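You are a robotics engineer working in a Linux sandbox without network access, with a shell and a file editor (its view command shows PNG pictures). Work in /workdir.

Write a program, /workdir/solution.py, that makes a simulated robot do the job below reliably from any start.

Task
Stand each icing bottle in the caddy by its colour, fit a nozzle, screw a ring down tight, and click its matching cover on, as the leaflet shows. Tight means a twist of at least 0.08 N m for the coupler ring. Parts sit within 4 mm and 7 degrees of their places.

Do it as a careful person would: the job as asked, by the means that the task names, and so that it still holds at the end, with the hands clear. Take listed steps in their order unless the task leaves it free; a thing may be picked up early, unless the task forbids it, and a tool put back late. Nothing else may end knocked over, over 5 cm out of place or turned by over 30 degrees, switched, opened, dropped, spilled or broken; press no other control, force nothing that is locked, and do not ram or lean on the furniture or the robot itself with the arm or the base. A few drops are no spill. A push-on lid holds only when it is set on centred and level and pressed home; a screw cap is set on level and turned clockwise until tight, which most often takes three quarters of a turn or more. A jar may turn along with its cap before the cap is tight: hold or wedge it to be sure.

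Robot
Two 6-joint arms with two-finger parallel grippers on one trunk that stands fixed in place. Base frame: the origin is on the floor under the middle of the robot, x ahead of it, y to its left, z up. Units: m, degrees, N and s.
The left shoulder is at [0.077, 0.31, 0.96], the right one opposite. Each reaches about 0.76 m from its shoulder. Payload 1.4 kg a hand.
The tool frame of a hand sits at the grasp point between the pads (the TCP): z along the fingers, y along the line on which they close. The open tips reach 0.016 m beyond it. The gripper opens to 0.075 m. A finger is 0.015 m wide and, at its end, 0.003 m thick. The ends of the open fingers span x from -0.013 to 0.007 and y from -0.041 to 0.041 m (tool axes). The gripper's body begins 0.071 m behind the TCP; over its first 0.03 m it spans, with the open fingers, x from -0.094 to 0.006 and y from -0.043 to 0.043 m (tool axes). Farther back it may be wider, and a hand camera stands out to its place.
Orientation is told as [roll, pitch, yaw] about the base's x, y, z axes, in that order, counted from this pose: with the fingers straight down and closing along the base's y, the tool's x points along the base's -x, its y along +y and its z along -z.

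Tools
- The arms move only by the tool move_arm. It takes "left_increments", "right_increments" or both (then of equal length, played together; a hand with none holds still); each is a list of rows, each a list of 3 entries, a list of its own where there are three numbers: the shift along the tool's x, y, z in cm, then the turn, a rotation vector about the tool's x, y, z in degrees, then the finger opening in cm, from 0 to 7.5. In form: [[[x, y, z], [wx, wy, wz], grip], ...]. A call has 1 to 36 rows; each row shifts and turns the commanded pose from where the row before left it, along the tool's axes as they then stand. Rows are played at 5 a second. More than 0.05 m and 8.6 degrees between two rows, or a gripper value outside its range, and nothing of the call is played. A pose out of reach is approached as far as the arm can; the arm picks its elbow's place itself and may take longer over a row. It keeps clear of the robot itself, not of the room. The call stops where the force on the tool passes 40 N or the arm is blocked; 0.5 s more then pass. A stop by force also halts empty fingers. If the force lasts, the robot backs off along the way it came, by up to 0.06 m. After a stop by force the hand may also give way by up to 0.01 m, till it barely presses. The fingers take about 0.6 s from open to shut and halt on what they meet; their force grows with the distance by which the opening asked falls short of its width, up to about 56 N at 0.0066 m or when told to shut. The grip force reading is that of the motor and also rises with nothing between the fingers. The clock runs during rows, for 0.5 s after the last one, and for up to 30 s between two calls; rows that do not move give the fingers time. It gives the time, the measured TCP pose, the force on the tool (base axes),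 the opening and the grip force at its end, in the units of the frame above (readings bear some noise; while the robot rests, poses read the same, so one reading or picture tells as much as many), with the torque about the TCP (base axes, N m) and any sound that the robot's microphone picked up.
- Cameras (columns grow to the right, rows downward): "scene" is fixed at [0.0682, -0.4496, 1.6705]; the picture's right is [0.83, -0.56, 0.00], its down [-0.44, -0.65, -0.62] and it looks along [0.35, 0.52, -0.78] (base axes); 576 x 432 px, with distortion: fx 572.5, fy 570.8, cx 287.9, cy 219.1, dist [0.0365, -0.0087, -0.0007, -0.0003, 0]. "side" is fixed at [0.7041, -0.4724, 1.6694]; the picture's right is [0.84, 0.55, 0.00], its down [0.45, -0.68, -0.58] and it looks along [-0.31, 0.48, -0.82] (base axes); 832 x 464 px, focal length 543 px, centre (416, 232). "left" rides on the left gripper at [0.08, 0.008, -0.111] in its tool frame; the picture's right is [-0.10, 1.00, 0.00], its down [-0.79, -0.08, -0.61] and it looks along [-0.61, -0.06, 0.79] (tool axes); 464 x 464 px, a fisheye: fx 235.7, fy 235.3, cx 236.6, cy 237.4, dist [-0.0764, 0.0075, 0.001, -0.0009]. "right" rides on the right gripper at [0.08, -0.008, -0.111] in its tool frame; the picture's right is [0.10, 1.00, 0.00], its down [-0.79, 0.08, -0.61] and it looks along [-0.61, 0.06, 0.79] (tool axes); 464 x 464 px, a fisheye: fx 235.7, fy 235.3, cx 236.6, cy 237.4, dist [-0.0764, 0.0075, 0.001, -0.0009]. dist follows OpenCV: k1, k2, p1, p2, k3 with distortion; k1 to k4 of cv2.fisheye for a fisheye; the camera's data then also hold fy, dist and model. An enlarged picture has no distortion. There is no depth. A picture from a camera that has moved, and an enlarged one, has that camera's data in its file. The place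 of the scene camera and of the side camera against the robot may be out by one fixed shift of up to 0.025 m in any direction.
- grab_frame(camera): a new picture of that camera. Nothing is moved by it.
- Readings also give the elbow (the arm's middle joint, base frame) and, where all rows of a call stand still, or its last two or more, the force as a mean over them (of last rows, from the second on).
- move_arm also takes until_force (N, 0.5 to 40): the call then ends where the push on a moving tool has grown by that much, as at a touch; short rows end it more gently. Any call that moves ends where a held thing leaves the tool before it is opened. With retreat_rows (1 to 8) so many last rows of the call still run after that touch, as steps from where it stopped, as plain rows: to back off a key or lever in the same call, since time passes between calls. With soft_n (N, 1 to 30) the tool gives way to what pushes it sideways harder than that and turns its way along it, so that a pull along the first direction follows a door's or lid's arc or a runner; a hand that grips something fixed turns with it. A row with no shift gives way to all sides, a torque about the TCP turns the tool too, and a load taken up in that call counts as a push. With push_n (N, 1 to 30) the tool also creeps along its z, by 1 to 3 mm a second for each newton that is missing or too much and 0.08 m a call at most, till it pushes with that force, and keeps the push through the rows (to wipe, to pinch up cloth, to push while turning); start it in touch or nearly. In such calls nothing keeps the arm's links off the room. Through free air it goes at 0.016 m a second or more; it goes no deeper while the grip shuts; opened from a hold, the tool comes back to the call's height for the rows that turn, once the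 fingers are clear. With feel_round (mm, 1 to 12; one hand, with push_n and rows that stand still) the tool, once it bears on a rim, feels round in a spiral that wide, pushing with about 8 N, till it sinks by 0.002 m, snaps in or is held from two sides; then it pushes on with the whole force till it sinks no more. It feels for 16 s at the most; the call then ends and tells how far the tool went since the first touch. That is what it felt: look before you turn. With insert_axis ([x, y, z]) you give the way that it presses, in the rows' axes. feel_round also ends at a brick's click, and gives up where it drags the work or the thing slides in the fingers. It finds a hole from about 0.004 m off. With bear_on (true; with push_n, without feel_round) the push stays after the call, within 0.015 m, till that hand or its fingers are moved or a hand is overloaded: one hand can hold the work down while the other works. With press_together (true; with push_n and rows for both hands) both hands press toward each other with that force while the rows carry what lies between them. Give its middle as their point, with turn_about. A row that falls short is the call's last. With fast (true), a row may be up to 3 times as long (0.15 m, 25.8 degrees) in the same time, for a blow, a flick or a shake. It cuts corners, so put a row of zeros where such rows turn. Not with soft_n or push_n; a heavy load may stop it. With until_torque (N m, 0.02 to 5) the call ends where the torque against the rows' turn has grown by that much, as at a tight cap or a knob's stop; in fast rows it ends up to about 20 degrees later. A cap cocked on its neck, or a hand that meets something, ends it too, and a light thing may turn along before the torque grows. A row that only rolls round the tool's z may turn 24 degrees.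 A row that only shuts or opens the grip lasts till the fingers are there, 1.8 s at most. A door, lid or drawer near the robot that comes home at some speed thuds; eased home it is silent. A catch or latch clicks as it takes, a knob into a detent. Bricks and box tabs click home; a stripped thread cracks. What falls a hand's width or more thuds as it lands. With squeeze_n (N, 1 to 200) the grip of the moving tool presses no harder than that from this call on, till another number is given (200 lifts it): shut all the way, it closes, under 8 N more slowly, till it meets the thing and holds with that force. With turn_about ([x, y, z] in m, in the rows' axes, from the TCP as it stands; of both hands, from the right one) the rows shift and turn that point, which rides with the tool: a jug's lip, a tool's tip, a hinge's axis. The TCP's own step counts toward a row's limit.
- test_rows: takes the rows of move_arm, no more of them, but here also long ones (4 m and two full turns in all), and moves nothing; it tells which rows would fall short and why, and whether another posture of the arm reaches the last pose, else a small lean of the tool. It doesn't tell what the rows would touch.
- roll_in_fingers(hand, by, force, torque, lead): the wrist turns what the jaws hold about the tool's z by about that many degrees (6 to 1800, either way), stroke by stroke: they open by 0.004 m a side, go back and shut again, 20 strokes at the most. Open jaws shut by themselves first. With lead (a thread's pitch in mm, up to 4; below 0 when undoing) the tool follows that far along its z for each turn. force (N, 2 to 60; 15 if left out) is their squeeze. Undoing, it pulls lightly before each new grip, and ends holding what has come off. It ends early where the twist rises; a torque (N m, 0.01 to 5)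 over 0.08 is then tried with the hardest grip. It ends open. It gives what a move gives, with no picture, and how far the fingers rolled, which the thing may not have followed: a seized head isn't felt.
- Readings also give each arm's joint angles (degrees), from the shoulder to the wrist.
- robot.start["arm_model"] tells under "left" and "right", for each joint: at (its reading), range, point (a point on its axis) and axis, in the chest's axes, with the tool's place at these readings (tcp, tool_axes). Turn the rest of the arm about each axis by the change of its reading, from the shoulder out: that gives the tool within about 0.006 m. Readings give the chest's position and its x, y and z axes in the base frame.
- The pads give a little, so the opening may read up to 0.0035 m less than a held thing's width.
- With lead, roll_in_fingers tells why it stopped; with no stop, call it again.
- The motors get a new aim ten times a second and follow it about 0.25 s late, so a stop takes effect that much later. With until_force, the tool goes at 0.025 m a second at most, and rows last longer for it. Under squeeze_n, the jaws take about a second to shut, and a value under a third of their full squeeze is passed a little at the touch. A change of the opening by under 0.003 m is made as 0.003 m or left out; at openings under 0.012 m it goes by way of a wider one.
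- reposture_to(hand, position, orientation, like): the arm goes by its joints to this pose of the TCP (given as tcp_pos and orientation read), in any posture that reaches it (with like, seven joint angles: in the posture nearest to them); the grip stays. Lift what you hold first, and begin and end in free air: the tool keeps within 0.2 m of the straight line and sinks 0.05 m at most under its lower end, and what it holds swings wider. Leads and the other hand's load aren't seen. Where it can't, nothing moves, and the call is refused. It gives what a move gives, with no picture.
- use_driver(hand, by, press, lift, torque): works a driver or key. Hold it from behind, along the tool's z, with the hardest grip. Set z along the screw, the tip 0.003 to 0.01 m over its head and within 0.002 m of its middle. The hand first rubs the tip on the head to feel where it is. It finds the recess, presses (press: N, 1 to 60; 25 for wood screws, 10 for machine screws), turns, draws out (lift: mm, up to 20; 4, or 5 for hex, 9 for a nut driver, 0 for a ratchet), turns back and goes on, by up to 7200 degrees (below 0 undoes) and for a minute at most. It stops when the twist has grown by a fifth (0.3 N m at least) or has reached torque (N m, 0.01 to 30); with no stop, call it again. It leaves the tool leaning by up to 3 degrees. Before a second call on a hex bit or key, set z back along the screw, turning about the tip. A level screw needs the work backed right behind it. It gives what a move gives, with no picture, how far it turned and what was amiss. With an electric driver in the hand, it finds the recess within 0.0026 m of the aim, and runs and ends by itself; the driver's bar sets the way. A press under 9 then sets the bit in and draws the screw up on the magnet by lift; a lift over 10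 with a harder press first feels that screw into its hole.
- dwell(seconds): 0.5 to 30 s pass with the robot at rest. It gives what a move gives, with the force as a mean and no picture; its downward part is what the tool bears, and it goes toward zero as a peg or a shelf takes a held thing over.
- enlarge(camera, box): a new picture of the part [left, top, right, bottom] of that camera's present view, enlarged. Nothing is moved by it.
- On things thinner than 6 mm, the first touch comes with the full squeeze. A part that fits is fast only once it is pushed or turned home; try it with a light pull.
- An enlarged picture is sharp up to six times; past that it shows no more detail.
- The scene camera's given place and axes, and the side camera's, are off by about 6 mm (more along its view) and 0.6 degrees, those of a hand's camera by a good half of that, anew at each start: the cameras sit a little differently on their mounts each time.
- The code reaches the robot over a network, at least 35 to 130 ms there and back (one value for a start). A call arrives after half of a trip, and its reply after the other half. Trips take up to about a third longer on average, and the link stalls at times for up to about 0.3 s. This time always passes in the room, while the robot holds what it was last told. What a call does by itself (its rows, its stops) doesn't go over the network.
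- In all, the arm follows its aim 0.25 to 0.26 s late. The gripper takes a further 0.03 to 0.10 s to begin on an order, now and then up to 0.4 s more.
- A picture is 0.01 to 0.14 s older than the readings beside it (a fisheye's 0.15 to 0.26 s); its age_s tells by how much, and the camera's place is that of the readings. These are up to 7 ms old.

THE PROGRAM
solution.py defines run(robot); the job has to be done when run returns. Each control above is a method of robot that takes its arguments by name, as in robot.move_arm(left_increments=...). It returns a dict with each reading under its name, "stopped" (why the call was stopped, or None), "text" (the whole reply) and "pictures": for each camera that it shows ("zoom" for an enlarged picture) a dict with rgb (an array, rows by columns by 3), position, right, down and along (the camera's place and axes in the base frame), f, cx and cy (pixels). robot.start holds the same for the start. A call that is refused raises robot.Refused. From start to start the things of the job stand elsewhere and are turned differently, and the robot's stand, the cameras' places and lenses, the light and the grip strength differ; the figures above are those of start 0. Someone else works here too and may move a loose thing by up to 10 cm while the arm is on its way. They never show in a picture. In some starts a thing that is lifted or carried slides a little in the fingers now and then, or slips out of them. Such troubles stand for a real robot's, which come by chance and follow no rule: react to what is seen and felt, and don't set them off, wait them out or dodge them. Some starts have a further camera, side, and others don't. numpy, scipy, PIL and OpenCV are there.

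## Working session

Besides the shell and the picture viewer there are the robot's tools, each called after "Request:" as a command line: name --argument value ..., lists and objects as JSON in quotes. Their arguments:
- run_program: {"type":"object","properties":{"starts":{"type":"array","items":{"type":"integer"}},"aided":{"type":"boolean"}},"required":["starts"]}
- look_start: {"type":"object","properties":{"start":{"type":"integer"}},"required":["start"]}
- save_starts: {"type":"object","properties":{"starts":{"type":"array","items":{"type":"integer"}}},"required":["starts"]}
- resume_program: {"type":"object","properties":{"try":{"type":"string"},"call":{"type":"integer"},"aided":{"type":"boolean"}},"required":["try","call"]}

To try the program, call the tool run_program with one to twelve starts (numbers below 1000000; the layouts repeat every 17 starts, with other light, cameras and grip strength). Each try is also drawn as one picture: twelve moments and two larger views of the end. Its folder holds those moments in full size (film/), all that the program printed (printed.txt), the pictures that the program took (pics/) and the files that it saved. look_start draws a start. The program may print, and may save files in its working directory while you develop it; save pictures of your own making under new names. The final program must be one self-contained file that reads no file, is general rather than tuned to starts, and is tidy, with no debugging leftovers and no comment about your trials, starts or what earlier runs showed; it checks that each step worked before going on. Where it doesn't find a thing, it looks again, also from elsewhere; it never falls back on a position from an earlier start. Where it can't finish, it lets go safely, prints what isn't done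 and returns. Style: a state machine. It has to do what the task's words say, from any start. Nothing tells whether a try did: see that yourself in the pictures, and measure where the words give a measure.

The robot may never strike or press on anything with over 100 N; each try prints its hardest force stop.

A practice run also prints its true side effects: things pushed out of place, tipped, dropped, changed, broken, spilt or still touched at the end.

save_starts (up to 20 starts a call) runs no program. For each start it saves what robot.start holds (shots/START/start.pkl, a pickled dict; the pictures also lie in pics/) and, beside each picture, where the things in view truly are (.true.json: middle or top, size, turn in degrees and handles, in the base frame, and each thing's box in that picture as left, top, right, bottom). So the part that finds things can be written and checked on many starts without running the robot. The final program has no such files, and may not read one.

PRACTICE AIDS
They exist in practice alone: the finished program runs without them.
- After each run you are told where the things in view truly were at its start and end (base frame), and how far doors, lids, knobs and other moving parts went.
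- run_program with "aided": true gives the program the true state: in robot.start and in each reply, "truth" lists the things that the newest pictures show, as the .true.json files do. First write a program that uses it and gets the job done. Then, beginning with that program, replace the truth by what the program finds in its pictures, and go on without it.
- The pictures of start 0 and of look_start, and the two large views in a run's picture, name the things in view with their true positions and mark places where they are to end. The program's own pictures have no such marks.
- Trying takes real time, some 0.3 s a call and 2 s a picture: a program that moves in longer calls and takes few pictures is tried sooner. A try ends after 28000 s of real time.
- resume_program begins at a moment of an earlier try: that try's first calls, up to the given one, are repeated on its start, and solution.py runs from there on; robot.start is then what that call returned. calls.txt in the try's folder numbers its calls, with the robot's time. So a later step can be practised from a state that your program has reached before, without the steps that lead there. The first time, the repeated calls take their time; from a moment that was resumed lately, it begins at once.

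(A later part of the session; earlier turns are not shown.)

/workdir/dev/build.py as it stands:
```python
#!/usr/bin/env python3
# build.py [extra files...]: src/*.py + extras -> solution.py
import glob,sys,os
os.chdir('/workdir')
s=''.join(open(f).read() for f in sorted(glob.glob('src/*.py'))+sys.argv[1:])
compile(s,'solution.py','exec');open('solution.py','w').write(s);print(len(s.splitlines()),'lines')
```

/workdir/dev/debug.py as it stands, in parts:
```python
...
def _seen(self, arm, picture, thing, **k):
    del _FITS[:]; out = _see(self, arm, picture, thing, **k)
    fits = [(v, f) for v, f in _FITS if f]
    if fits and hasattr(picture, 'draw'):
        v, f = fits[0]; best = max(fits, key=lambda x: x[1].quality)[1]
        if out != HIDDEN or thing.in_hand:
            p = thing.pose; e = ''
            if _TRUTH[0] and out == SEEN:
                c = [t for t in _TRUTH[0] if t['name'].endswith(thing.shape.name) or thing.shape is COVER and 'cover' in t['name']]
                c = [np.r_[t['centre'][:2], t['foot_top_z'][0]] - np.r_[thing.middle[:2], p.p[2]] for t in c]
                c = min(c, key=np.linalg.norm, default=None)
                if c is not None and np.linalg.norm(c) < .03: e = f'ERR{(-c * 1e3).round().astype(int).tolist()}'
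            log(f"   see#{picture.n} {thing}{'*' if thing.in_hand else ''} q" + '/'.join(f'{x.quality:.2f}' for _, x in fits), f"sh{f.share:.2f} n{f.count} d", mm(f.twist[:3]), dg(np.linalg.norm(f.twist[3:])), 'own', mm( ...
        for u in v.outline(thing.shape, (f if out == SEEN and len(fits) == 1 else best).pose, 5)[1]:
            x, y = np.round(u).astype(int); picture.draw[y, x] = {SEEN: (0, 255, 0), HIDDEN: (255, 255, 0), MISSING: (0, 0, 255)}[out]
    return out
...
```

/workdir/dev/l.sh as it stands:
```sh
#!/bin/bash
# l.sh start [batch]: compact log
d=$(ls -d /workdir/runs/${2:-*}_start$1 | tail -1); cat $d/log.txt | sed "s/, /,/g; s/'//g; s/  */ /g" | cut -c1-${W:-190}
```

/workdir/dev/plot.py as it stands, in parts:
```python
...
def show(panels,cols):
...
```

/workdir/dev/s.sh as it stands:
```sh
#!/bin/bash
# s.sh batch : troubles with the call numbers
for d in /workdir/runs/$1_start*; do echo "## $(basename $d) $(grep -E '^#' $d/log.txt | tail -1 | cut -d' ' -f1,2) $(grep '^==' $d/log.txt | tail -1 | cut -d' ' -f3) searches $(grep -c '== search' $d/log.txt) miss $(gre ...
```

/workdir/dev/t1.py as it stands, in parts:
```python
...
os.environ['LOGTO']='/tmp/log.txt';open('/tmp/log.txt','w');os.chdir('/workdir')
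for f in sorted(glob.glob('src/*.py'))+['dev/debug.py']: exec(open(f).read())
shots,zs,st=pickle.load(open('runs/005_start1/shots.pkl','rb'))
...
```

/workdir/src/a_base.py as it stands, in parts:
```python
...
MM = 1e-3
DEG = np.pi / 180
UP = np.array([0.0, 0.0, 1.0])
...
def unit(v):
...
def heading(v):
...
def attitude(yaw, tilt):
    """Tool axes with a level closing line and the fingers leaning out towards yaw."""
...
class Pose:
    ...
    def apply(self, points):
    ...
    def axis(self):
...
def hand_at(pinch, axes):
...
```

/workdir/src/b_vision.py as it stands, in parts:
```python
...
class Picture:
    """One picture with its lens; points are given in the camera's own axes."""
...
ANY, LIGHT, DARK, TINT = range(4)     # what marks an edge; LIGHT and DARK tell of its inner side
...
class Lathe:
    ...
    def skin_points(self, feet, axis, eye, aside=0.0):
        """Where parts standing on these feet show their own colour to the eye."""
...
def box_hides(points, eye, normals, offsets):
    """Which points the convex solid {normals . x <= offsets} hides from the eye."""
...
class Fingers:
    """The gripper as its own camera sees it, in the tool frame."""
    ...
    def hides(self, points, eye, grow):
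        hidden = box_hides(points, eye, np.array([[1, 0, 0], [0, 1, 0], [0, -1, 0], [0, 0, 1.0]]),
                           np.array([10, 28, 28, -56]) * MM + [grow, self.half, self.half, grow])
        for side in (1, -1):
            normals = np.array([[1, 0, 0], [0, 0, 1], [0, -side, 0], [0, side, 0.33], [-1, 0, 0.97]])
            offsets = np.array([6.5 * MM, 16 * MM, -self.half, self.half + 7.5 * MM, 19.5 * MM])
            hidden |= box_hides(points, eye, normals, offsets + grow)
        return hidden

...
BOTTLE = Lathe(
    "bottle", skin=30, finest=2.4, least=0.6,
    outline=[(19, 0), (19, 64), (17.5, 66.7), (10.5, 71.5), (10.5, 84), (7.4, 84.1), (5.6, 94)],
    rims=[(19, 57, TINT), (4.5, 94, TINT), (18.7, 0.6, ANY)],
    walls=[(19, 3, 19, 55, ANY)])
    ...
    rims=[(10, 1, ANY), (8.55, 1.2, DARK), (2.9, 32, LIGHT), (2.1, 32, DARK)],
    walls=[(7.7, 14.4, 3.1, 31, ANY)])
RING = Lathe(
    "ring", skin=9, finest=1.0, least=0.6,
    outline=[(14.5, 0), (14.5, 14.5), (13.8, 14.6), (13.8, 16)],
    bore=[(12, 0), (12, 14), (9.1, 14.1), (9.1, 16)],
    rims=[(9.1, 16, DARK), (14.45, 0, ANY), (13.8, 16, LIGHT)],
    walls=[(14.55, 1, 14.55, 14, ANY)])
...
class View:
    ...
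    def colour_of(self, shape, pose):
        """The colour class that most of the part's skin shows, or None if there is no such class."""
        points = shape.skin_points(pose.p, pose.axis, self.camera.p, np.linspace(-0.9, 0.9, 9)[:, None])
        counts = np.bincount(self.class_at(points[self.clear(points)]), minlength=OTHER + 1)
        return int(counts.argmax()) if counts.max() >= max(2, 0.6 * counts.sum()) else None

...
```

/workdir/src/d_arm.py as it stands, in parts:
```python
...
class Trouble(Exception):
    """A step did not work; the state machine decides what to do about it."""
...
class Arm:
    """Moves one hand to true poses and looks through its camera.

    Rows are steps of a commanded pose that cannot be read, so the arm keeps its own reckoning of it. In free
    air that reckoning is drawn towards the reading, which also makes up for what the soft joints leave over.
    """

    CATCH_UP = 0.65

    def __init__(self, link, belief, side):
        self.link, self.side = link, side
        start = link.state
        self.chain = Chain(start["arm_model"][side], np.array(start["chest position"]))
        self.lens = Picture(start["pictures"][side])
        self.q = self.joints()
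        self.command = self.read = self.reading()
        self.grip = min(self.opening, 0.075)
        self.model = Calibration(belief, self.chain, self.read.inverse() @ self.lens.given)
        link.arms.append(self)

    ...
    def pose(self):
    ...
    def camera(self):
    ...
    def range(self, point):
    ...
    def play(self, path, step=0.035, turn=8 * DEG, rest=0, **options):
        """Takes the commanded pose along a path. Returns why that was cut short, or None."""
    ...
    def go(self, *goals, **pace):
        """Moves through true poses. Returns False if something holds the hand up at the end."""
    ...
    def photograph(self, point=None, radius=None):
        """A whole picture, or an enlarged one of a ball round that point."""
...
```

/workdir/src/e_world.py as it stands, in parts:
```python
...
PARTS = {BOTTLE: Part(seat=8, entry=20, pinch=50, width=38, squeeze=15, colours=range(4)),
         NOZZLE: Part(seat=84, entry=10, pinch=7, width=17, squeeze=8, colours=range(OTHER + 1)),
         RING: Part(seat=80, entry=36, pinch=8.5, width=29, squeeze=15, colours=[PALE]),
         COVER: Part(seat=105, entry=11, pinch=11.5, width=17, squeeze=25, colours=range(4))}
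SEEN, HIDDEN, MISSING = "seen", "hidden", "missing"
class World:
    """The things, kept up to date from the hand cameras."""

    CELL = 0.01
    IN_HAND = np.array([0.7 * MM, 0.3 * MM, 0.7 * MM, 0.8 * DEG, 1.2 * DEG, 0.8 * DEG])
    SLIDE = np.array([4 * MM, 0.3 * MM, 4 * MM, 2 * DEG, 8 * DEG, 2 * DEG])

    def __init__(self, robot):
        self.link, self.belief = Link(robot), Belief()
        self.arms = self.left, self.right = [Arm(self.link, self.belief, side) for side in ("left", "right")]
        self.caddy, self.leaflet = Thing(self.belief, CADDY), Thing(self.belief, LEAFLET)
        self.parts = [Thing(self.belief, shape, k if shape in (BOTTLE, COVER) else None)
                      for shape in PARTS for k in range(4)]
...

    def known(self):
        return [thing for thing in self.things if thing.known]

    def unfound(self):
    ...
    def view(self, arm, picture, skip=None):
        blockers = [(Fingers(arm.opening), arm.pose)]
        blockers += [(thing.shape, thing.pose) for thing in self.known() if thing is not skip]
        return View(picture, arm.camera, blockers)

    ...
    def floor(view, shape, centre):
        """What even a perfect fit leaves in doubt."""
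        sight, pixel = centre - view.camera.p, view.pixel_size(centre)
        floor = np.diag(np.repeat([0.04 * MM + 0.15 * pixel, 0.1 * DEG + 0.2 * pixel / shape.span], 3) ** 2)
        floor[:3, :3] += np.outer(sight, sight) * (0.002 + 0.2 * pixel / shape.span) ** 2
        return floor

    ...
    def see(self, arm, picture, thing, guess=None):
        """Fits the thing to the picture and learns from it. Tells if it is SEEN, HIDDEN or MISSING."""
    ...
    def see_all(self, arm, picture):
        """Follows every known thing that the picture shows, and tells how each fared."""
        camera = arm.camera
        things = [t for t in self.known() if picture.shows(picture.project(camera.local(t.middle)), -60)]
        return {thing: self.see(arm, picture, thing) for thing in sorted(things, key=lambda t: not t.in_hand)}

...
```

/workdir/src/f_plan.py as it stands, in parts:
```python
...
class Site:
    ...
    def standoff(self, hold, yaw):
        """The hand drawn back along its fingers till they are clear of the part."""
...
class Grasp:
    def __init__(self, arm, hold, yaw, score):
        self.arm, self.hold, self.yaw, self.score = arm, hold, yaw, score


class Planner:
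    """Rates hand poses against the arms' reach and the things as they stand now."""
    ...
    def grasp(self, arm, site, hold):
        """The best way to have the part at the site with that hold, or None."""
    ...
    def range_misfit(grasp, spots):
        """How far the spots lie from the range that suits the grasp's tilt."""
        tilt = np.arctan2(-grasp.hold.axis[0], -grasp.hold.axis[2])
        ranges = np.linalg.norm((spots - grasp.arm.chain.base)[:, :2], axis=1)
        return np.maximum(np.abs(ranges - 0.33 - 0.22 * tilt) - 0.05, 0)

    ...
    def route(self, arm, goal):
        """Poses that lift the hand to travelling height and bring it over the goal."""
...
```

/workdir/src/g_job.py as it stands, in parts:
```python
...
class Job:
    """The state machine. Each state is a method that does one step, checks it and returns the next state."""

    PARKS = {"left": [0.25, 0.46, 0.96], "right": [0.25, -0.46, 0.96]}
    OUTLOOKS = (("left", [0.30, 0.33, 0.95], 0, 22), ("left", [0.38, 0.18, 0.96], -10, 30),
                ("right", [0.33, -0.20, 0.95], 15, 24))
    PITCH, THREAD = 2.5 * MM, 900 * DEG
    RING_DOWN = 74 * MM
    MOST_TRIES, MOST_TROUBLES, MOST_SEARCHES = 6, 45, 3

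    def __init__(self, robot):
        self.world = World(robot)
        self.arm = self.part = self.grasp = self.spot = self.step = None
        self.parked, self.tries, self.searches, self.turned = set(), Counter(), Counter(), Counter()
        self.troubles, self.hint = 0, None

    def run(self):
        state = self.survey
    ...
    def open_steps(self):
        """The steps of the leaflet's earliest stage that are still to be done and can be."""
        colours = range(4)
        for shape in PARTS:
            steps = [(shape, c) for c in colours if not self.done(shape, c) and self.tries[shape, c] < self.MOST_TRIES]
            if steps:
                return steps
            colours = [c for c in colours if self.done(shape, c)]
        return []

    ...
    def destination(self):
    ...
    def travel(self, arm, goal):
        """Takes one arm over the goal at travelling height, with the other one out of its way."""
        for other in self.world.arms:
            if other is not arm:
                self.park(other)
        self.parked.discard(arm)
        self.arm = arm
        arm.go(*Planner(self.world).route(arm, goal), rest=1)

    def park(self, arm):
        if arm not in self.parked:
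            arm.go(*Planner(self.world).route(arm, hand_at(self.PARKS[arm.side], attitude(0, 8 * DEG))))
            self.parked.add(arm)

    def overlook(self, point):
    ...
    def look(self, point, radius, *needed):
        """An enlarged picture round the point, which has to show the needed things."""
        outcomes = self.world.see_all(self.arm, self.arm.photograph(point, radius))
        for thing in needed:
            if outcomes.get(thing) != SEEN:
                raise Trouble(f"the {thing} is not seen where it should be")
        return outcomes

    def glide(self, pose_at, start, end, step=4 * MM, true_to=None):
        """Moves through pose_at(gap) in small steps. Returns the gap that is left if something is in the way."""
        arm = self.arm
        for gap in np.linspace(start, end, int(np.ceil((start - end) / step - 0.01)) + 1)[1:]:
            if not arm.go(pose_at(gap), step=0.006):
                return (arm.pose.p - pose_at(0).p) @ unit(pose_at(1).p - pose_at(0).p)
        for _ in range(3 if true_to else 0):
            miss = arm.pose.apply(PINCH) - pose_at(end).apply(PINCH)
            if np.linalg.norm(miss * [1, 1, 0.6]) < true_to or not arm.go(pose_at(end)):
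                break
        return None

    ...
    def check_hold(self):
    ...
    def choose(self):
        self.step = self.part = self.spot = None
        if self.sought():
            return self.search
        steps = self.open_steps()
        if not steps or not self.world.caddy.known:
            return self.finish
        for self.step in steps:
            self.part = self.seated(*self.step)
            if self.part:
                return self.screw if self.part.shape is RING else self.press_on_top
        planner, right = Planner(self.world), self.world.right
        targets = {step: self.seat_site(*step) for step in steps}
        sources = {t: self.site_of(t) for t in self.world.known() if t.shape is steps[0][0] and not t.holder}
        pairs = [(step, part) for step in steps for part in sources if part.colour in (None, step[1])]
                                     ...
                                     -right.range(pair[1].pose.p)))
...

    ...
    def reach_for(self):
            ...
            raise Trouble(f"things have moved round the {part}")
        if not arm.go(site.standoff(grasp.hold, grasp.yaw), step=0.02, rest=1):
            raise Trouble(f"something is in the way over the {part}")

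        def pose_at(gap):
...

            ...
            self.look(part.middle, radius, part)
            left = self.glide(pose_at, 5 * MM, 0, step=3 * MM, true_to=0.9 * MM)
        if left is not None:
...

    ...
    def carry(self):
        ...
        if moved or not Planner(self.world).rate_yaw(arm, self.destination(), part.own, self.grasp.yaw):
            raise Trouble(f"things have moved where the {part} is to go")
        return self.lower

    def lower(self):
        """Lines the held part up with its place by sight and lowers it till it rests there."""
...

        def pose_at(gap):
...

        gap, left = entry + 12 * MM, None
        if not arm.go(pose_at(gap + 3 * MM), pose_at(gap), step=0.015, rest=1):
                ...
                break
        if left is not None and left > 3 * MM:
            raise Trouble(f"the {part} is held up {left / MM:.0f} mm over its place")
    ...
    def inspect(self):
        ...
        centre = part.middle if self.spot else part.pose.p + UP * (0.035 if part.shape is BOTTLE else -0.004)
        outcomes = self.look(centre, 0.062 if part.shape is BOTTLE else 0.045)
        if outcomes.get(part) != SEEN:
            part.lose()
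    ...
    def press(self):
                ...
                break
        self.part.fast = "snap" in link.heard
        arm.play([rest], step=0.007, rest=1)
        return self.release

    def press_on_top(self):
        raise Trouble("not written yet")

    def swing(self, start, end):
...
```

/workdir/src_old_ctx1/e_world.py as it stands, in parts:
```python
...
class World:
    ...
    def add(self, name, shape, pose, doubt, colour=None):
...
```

View /workdir/view/m.png

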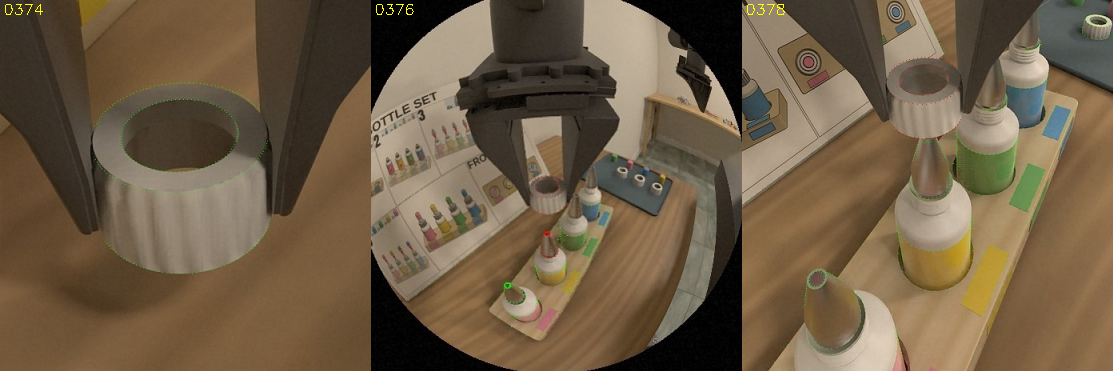

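```bash
cd /workdir && cat > /tmp/ed.py <<'E'
import sys;sys.path.insert(0,'dev');from r import *
sub('b_vision.py',
'rims=[(9.1, 16, DARK), (14.45, 0, ANY), (13.8, 16, LIGHT)],','rims=[(9.1, 16, ANY), (14.45, 0, ANY), (13.8, 16, ANY)],',
'walls=[(7.7, 14.4, 3.1, 31, ANY)])','walls=[(8.5, 2, 8.5, 11, ANY), (7.7, 14.4, 3.1, 31, ANY)])',
'''        hidden = box_hides(points, eye, np.array([[1, 0, 0], [0, 1, 0], [0, -1, 0], [0, 0, 1.0]]),
                           np.array([10, 28, 28, -56]) * MM + [grow, self.half, self.half, grow])''',
'''        hidden = box_hides(points, eye, np.array([[1, 0, 0], [-1, 0, 0], [0, 1, 0], [0, -1, 0], [0, 0, 1.0]]),
                           np.array([10, 95, 28, 28, -56]) * MM + [grow, grow, self.half, self.half, grow])''')
sub('d_arm.py','CATCH_UP = 0.65','CATCH_UP = 0.5')
sub('e_world.py',
'IN_HAND = np.array([0.7 * MM, 0.3 * MM, 0.7 * MM, 0.8 * DEG, 1.2 * DEG, 0.8 * DEG])','IN_HAND = np.array([1.5 * MM, 0.3 * MM, 1.5 * MM, 0.8 * DEG, 1.2 * DEG, 0.8 * DEG])',
'blockers = [(Fingers(arm.opening), arm.pose)]\n        blockers +=','blockers = [(Fingers(each.opening), each.pose) for each in self.arms]\n        blockers +=',
'''        floor[:3, :3] += np.outer(sight, sight) * (0.002 + 0.2 * pixel / shape.span) ** 2
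''','''        floor[:3, :3] += np.outer(sight, sight) * (0.003 + 0.25 * pixel / shape.span) ** 2
        floor[3:5, 3:5] += np.eye(2) * (0.8 * DEG) ** 2
''',
'''        return {thing: self.see(arm, picture, thing) for thing in sorted(things, key=lambda t: not t.in_hand)}''',
'''        things.sort(key=lambda thing: (thing.holder is not arm, -thing.shape.span))
        return {thing: self.see(arm, picture, thing) for thing in things}''')
sub('g_job.py',
'''    PARKS = {"left": [0.25, 0.46, 0.96], "right": [0.25, -0.46, 0.96]}
''','',
'self.arm = self.part = self.grasp = self.spot = self.step = None','self.arm = self.spotter = self.part = self.grasp = self.spot = self.step = None',
'''        for other in self.world.arms:
            if other is not arm:
                self.park(other)
        self.parked.discard(arm)
        self.arm = arm
''','''        self.park(self.world.other(arm))
        self.parked.discard(arm)
        self.arm, self.spotter = arm, None
''',
'''            arm.go(*Planner(self.world).route(arm, hand_at(self.PARKS[arm.side], attitude(0, 8 * DEG))))
            self.parked.add(arm)
''','''            goal = hand_at([0.25, 0.46 * arm.sign, 0.96], attitude(0, 8 * DEG))
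            arm.go(*Planner(self.world).route(arm, goal))
            self.parked.add(arm)

    def watch(self, point):
        """Sets the idle hand where its camera sees the point from the side, past its own fingers."""
        arm = self.world.other(self.arm)
        pinch = np.array([0.25, arm.sign * np.clip(arm.sign * point[1] + 0.36, 0.2, 0.46), 0.94])
        yaw = heading(point - pinch + [0.09, 0, 0]) + arm.sign * 40 * DEG
        self.parked.discard(arm)
        arm.go(*Planner(self.world).route(arm, hand_at(pinch, attitude(yaw, 10 * DEG))), rest=1)
        self.spotter = arm
''',
'''        outcomes = self.world.see_all(self.arm, self.arm.photograph(point, radius))
        for thing in needed:
            if outcomes.get(thing) != SEEN:
                raise Trouble(f"the {thing} is not seen where it should be")
        return outcomes
''','''        seen = set()
        for arm in filter(None, (self.arm, self.spotter)):
            outcomes = self.world.see_all(arm, arm.photograph(point, radius))
            seen |= {thing for thing, outcome in outcomes.items() if outcome == SEEN}
        for thing in needed:
            if thing not in seen:
                raise Trouble(f"the {thing} is not seen where it should be")
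        return seen
''',
'"""An enlarged picture round the point, which has to show the needed things."""','"""Enlarged pictures round the point, which have to show the needed things. Returns all that they show."""',
'''            if np.linalg.norm(miss * [1, 1, 0.6]) < true_to or not arm.go(pose_at(end)):''','''            if np.linalg.norm(miss * [1, 1, 0.4]) < true_to or not arm.go(pose_at(end)):''',
'''                return self.screw if self.part.shape is RING else self.press_on_top''','''                return self.screw''',
'''        if not arm.go(site.standoff(grasp.hold, grasp.yaw), step=0.02, rest=1):''','''        if part.holder or (shape is not BOTTLE and grasp.tilt > 20 * DEG):
            self.watch(part.middle)
        if not arm.go(site.standoff(grasp.hold, grasp.yaw), step=0.02, rest=1):''',
'''left = self.glide(pose_at, 5 * MM, 0, step=3 * MM, true_to=0.9 * MM)''','''left = self.glide(pose_at, 5 * MM, 0, step=3 * MM, true_to=1.1 * MM)''',
'''            raise Trouble(f"things have moved where the {part} is to go")
''','''            raise Trouble(f"things have moved where the {part} is to go")
        if not self.spot:
            self.watch(site.foot.p)
''',
'''        outcomes = self.look(centre, 0.062 if part.shape is BOTTLE else 0.045)
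        if outcomes.get(part) != SEEN:''','''        if part not in self.look(centre, 0.062 if part.shape is BOTTLE else 0.045):''',
'''        self.part.fast = "snap" in link.heard
        arm.play([rest], step=0.007, rest=1)
        return self.release

    def press_on_top(self):
        raise Trouble("not written yet")
''','''        self.part.fast = "snap" in link.heard
        arm.play([rest], step=0.007, rest=1)
        if not self.part.fast:
            raise Trouble(f"the {self.part} does not click")
        return self.release
''',
'''        colours = range(4)
        for shape in PARTS:''','''        colours = self.COLOURS
        for shape in PARTS:''',
'    RING_DOWN = 74 * MM\n','    RING_DOWN = 74 * MM\n    COLOURS = range(4)\n',
)
cut('g_job.py','        gap, left = entry + 12 * MM, None','        if left is not None and left > 3 * MM:','''        def look(*needed):
            self.check_hold()
            low, high = self.destination().foot.p - UP * 0.02, part.pose.apply(UP * min(part.shape.height, 0.06))
            self.look((low + high) / 2, np.linalg.norm(high - low) / 2 + 0.022, *needed)

        if not arm.go(pose_at(entry + 18 * MM), pose_at(entry + 14 * MM), step=0.015, rest=1):
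            raise Trouble(f"something is in the way under the {part}")
        look(*needed)
        gap, left = entry + 14 * MM, None
        for stop in [entry + 5 * MM] + [12 * MM] * int(entry > 30 * MM):
            left = self.glide(pose_at, gap, stop, step=3.5 * MM) if left is None else left
            if left is None:
                look(part)
                gap = stop - 3 * MM
                left = self.glide(pose_at, stop, gap, true_to=1.0 * MM)
        left = self.glide(pose_at, gap, -1 * MM, step=3.5 * MM) if left is None else left
''')
sub('d_arm.py','''        self.lens = Picture(start["pictures"][side])
''','''        self.sign = np.sign(self.chain.base[1])
        self.lens = Picture(start["pictures"][side])
''')
sub('e_world.py','''    def known(self):
        return [thing for thing in self.things if thing.known]
''','''    def other(self, arm):
        return self.right if arm is self.left else self.left

    def known(self):
        return [thing for thing in self.things if thing.known]
''')
sub('f_plan.py','''        self.arm, self.hold, self.yaw, self.score = arm, hold, yaw, score
''','''        self.arm, self.hold, self.yaw, self.score = arm, hold, yaw, score
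        self.tilt = np.arctan2(-hold.axis[0], -hold.axis[2])
''','''        tilt = np.arctan2(-grasp.hold.axis[0], -grasp.hold.axis[2])
        ranges''','''        ranges''','0.33 - 0.22 * tilt)','0.33 - 0.22 * grasp.tilt)')
sub('dev/debug.py','''f"   see#{picture.n} {thing}''','''f"   see{arm.side[0]}#{picture.n} {thing}''')
E
python3 /tmp/ed.py && cat > dev/stop.py <<'E'
Job.COLOURS = (0, 3)
def STOP(job, name): return job.troubles > 5
E
python3 dev/build.py dev/debug.py dev/stop.py; W=200 dev/l.sh 13 018 | grep "see#60 "; ls runs/018_start13/pics | sed -n 1,12p; python3 dev/m.py 1 1.5 runs/018_start13/dbg/0060.jpg
```

```text
1996 lines
 see#60 caddy q0.99 sh0.86 n143 d [-0.7,-0.3,-0.3] 0.1 own [398.0,-52.7,739.7] lean 0.2 ERR[-3,-3,0] 
 see#60 leaflet q0.96 sh0.94 n45 d [0.5,-1.5,0.4] 0.2 own [532.0,8.9,740.4] lean 0.1 
 see#60 pink bottle q0.68/0.75 sh0.71 n53 d [-0.6,-0.6,0.5] 0.5 own [-99.7,-0.8,8.1] lean 0.3 ERR[-2,-4,0] 
 see#60 yellow bottle q0.91 sh1.00 n78 d [0.1,0.5,0.4] 0.1 own [428.9,129.4,740.7] lean 0.2 ERR[-1,-4,1] 
 see#60 green bottle q0.81/0.79 sh1.00 n72 d [0.1,-0.2,-0.4] 0.3 own [286.2,133.1,740.3] lean 0.1 MISSING
 see#60 blue bottle q0.95 sh1.00 n76 d [-0.7,0.3,0.9] 0.2 own [431.6,289.3,740.9] lean 0.1 ERR[0,-3,1] 
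000_left.json
000_left.png
000_right.json
000_right.png
000_scene.json
000_scene.png
000_side.json
000_side.png
003_left.json
003_left.png
006_left.json
006_left.png
```

View /workdir/view/m.png

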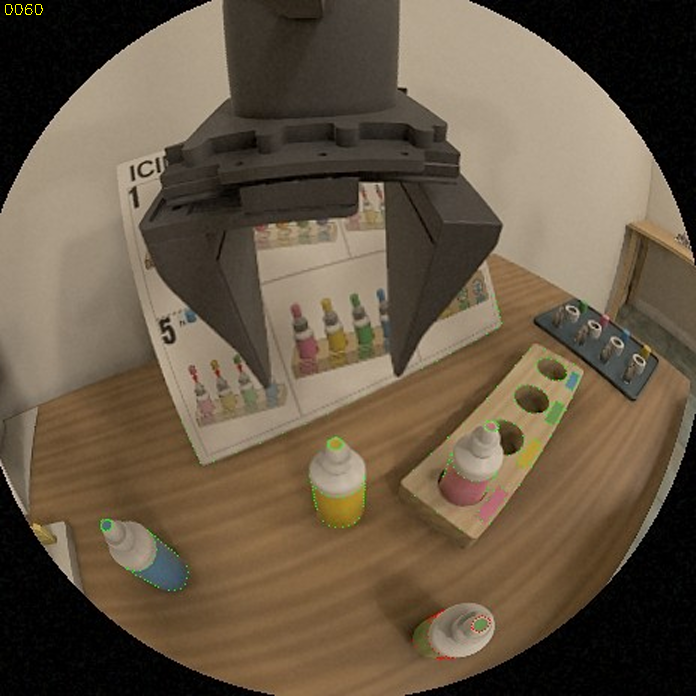

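```bash
cd /workdir && cat > /tmp/ed.py <<'E'
import sys;sys.path.insert(0,'dev');from r import *
sub('b_vision.py','''        points = shape.skin_points(pose.p, pose.axis, self.camera.p, np.linspace(-0.9, 0.9, 9)[:, None])
''','''        if shape is BOTTLE and abs(unit(self.camera.p - pose.p) @ pose.axis) > np.cos(28 * DEG):
            return None
        points = shape.skin_points(pose.p, pose.axis, self.camera.p, np.linspace(-0.9, 0.9, 9)[:, None])
''')
E
python3 /tmp/ed.py; python3 dev/build.py dev/debug.py dev/stop.py
```

```text
1998 lines
```

Request:
run_program --starts '[13,6,1,0]' --aided true

```text
start 13: the program ran to its end; ended at 759 s after 555 calls; force stops 0; side effects: none; picture: runs/020_start13/film.png
truly, at the start (base frame, m): bottle caddy middle [0.401, -0.05, 0.754], turned -79.0 degrees; pink icing bottle middle [0.318, 0.203, 0.787], turned -137.0 degrees; piping nozzle middle [0.33, -0.274, 0.76], turned -94.0 degrees; yellow icing bottle middle [0.43, 0.133, 0.787], turned -124.0 degrees; piping nozzle middle [0.381, -0.278, 0.76], turned -94.0 degrees; green icing bottle middle [0.288, 0.135, 0.787], turned -162.0 degrees; piping nozzle middle [0.432, -0.282, 0.76], turned -94.0 degrees; blue icing bottle middle [0.432, 0.292, 0.787], turned 21.0 degrees; piping nozzle middle [0.483, -0.285, 0.76], turned -94.0 degrees; coupler ring middle [0.327, -0.324, 0.752], turned -94.0 degrees; pink nozzle cover middle [0.425, -0.381, 0.754], turned -94.0 degrees; coupler ring middle [0.378, -0.328, 0.752], turned -94.0 degrees; yellow nozzle cover middle [0.323, -0.374, 0.754], turned -94.0 degrees; coupler ring middle [0.428, -0.332, 0.752], turned -94.0 degrees; green nozzle cover middle [0.476, -0.385, 0.754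], turned -94.0 degrees; coupler ring middle [0.479, -0.335, 0.752], turned -94.0 degrees
truly, at the end (base frame, m): bottle caddy middle [0.4, -0.049, 0.754], turned -79.0 degrees; pink icing bottle middle [0.38, 0.049, 0.795], turned 157.0 degrees; piping nozzle middle [0.33, -0.274, 0.76], turned -94.0 degrees; yellow icing bottle middle [0.43, 0.133, 0.787], turned -124.0 degrees; piping nozzle middle [0.381, -0.278, 0.76], turned -94.0 degrees; green icing bottle middle [0.288, 0.135, 0.787], turned -162.0 degrees; piping nozzle middle [0.417, -0.148, 0.848], turned -135.0 degrees; blue icing bottle middle [0.417, -0.148, 0.795], turned -81.0 degrees; piping nozzle middle [0.381, 0.049, 0.848], turned -91.0 degrees; coupler ring middle [0.327, -0.324, 0.752], turned -94.0 degrees; pink nozzle cover middle [0.381, 0.049, 0.863], turned -33.0 degrees; coupler ring middle [0.378, -0.328, 0.752], turned -94.0 degrees; yellow nozzle cover middle [0.323, -0.374, 0.754], turned -94.0 degrees; coupler ring middle [0.417, -0.148, 0.83], turned 62.0 degrees; green nozzle cover middle [0.476, -0.385, 0.754], turned -94.0 degrees; coupler ring middle [0.38, 0.049, 0.83], turned 91.0 degrees
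Not done: bottle of the yellow stack, bottle of the green stack, nozzle of the yellow stack, nozzle of the green stack, ring of the yellow stack, ring of the green stack, cover of the yellow stack, cover of the green stack

start 6: the program ran to its end; ended at 1012 s after 797 calls; force stops 0; side effects: ib cover is still touched; picture: runs/020_start6/film.png
truly, at the start (base frame, m): bottle caddy middle [0.612, -0.049, 0.754], turned -85.0 degrees; pink icing bottle middle [0.445, 0.134, 0.787], turned -55.0 degrees; piping nozzle middle [0.413, -0.244, 0.76], turned -92.0 degrees; yellow icing bottle middle [0.515, 0.173, 0.787], turned 25.0 degrees; piping nozzle middle [0.464, -0.247, 0.76], turned -92.0 degrees; green icing bottle middle [0.419, -0.029, 0.787], turned -94.0 degrees; piping nozzle middle [0.515, -0.249, 0.76], turned -92.0 degrees; blue icing bottle middle [0.623, 0.228, 0.787], turned -109.0 degrees; piping nozzle middle [0.566, -0.251, 0.76], turned -92.0 degrees; coupler ring middle [0.411, -0.294, 0.752], turned -92.0 degrees; pink nozzle cover middle [0.511, -0.348, 0.754], turned -92.0 degrees; coupler ring middle [0.462, -0.296, 0.752], turned -92.0 degrees; yellow nozzle cover middle [0.409, -0.344, 0.754], turned -92.0 degrees; coupler ring middle [0.513, -0.299, 0.752], turned -92.0 degrees; green nozzle cover middle [0.562, -0.351, 0.754], turned -92.0 degrees; coupler ring middle [0.564, -0.301, 0.752], turned -92.0 degrees
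truly, at the end (base frame, m): bottle caddy middle [0.62, -0.029, 0.754], turned -87.0 degrees; pink icing bottle middle [0.614, 0.071, 0.795], turned -93.0 degrees; piping nozzle middle [0.413, -0.244, 0.76], turned -92.0 degrees; yellow icing bottle middle [0.515, 0.173, 0.787], turned 25.0 degrees; piping nozzle middle [0.464, -0.247, 0.76], turned -92.0 degrees; green icing bottle middle [0.419, -0.029, 0.787], turned -94.0 degrees; piping nozzle middle [0.625, -0.128, 0.848], turned -126.0 degrees; blue icing bottle middle [0.624, -0.128, 0.795], turned 174.0 degrees; piping nozzle middle [0.615, 0.071, 0.848], turned -67.0 degrees; coupler ring middle [0.411, -0.294, 0.752], turned -92.0 degrees; pink nozzle cover middle [0.522, 0.073, 0.75], turned -36.0 degrees; coupler ring middle [0.462, -0.296, 0.752], turned -92.0 degrees; yellow nozzle cover middle [0.409, -0.344, 0.754], turned -92.0 degrees; coupler ring middle [0.614, 0.071, 0.83], turned 107.0 degrees; green nozzle cover middle [0.562, -0.351, 0.754], turned -92.0 degrees; coupler ring middle [0.624, -0.128, 0.83], turned 84.0 degrees

start 1: the program ran to its end; ended at 1425 s after 895 calls; force stops 0; side effects: none; picture: runs/020_start1/film.png
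truly, at the start (base frame, m): bottle caddy middle [0.421, 0.087, 0.754], turned -91.0 degrees; pink icing bottle middle [0.246, 0.415, 0.787], turned 135.0 degrees; piping nozzle middle [0.27, -0.102, 0.76], turned -102.0 degrees; yellow icing bottle middle [0.312, 0.24, 0.787], turned 68.0 degrees; piping nozzle middle [0.32, -0.113, 0.76], turned -102.0 degrees; green icing bottle middle [0.209, 0.348, 0.787], turned 68.0 degrees; piping nozzle middle [0.37, -0.123, 0.76], turned -102.0 degrees; blue icing bottle middle [0.379, 0.396, 0.787], turned -51.0 degrees; piping nozzle middle [0.42, -0.134, 0.76], turned -102.0 degrees; coupler ring middle [0.26, -0.151, 0.752], turned -102.0 degrees; pink nozzle cover middle [0.349, -0.221, 0.754], turned -102.0 degrees; coupler ring middle [0.309, -0.161, 0.752], turned -102.0 degrees; yellow nozzle cover middle [0.249, -0.199, 0.754], turned -102.0 degrees; coupler ring middle [0.359, -0.172, 0.752], turned -102.0 degrees; green nozzle cover middle [0.398, -0.232, 0.754], turned -102.0 degrees; coupler ring middle [0.409, -0.183, 0.752], turned -102.0 degrees
truly, at the end (base frame, m): bottle caddy middle [0.417, 0.089, 0.754], turned -89.0 degrees; pink icing bottle middle [0.416, 0.188, 0.795], turned 33.0 degrees; piping nozzle middle [0.27, -0.102, 0.76], turned -102.0 degrees; yellow icing bottle middle [0.312, 0.24, 0.787], turned 68.0 degrees; piping nozzle middle [0.32, -0.113, 0.76], turned -102.0 degrees; green icing bottle middle [0.209, 0.348, 0.787], turned 68.0 degrees; piping nozzle middle [0.417, -0.009, 0.848], turned -156.0 degrees; blue icing bottle middle [0.417, -0.009, 0.795], turned -157.0 degrees; piping nozzle middle [0.416, 0.189, 0.848], turned -114.0 degrees; coupler ring middle [0.26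, -0.151, 0.752], turned -102.0 degrees; pink nozzle cover middle [0.416, 0.189, 0.863], turned -64.0 degrees; coupler ring middle [0.309, -0.161, 0.752], turned -102.0 degrees; yellow nozzle cover middle [0.249, -0.2, 0.754], turned -102.0 degrees; coupler ring middle [0.417, -0.009, 0.83], turned 45.0 degrees; green nozzle cover middle [0.399, -0.232, 0.754], turned -102.0 degrees; coupler ring middle [0.416, 0.188, 0.83], turned 63.0 degrees
Not done: bottle of the yellow stack, bottle of the green stack, nozzle of the yellow stack, nozzle of the green stack, ring of the yellow stack, ring of the green stack, cover of the yellow stack, cover of the green stack

start 0: the program ran to its end; ended at 1585 s after 1086 calls; force stops 0; side effects: none; picture: runs/020_start0/film.png
truly, at the start (base frame, m): bottle caddy middle [0.505, 0.102, 0.754], turned 66.0 degrees; pink icing bottle middle [0.522, 0.415, 0.787], turned 156.0 degrees; piping nozzle middle [0.419, -0.138, 0.76], turned -91.0 degrees; yellow icing bottle middle [0.505, 0.334, 0.787], turned 104.0 degrees; piping nozzle middle [0.47, -0.138, 0.76], turned -91.0 degrees; green icing bottle middle [0.417, 0.399, 0.787], turned -15.0 degrees; piping nozzle middle [0.521, -0.139, 0.76], turned -91.0 degrees; blue icing bottle middle [0.554, 0.484, 0.787], turned -73.0 degrees; piping nozzle middle [0.572, -0.14, 0.76], turned -91.0 degrees; coupler ring middle [0.418, -0.188, 0.752], turned -91.0 degrees; pink nozzle cover middle [0.52, -0.239, 0.754], turned -91.0 degrees; coupler ring middle [0.469, -0.188, 0.752], turned -91.0 degrees; yellow nozzle cover middle [0.418, -0.238, 0.754], turned -91.0 degrees; coupler ring middle [0.52, -0.189, 0.752], turned -91.0 degrees; green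 nozzle cover middle [0.571, -0.24, 0.754], turned -91.0 degrees; coupler ring middle [0.571, -0.19, 0.752], turned -91.0 degrees
truly, at the end (base frame, m): bottle caddy middle [0.504, 0.103, 0.754], turned 66.0 degrees; pink icing bottle middle [0.464, 0.013, 0.795], turned 52.0 degrees; piping nozzle middle [0.419, -0.138, 0.76], turned -91.0 degrees; yellow icing bottle middle [0.505, 0.334, 0.787], turned 104.0 degrees; piping nozzle middle [0.464, 0.013, 0.848], turned -106.0 degrees; green icing bottle middle [0.417, 0.399, 0.787], turned -15.0 degrees; piping nozzle middle [0.545, 0.195, 0.848], turned -112.0 degrees; blue icing bottle middle [0.545, 0.194, 0.795], turned -159.0 degrees; piping nozzle middle [0.508, 0.055, 0.775], turned -39.0 degrees; coupler ring middle [0.418, -0.188, 0.752], turned -91.0 degrees; pink nozzle cover middle [0.58, -0.208, 0.754], turned -102.0 degrees; coupler ring middle [0.545, 0.194, 0.83], turned 59.0 degrees; yellow nozzle cover middle [0.418, -0.238, 0.754], turned -91.0 degrees; coupler ring middle [0.52, -0.189, 0.752], turned -91.0 degrees; green nozzle cover middle [0.571, -0.24, 0.754], turned -91.0 degrees; coupler ring middle [0.464, 0.013, 0.83], turned 60.0 degrees
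```

```bash
cd /workdir; dev/s.sh 020; ls runs/020_start13; cat runs/020_start13/printed.txt | head
```

```text
## 020_start0 #1085 t1585.1 real2085 searches 7 miss 23
   #194  inspect: the nozzle is not seen where it was set down
   #691  lower: the nozzle is held up 10 mm over its place
   #707  lower: the nozzle is held up 8 mm over its place
   #723  lower: the nozzle is held up 9 mm over its place
   #829  screw: the ring is not seen where it should be
   #1085  fetch: the pink cover is not seen where it should be
## 020_start1 #895 t1425.0 real1741 searches 6 miss 6
   #98  search: the left arm stopped: out of reach
   #209  search: the right arm stopped: stopped in row 17 (right hand): the arm was blocked (forearm on the robot's body); the commanded pose is now t
   #319  search: the right arm stopped: stopped in row 21 (right hand): the arm was blocked (forearm on the robot's body); the commanded pose is now t
   #479  lower: the left arm stopped: stopped in row 1 (left hand): the held thing left the tool; the commanded pose is now the measured one
   #895  Not done: bottle of the yellow stack, bottle of the green stack, nozzle of the yellow stack, nozzle of the green stack, ring of the yellow st
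## 020_start13 #555 t759.3 real1026 searches 3 miss 11
   #555  Not done: bottle of the yellow stack, bottle of the green stack, nozzle of the yellow stack, nozzle of the green stack, ring of the yellow st
## 020_start6 #797 t1012.1 real1434 searches 4 miss 17
   #383  screw: a pose is out of the right arm's reach
   #727  fetch: the pink cover is not seen where it should be
   #732  fetch: things have moved round the pink cover
   #769  lower: the pink cover is held up 11 mm over its place
   #786  lower: the pink cover is held up 14 mm over its place
   #797  lower: the pink cover is held up 4 mm over its place
calls.txt
ck
dbg
film
film.png
log.txt
pics
printed.txt
rec.pkl
solution.py
Not done: bottle of the yellow stack, bottle of the green stack, nozzle of the yellow stack, nozzle of the green stack, ring of the yellow stack, ring of the green stack, cover of the yellow stack, cover of the green stack
```

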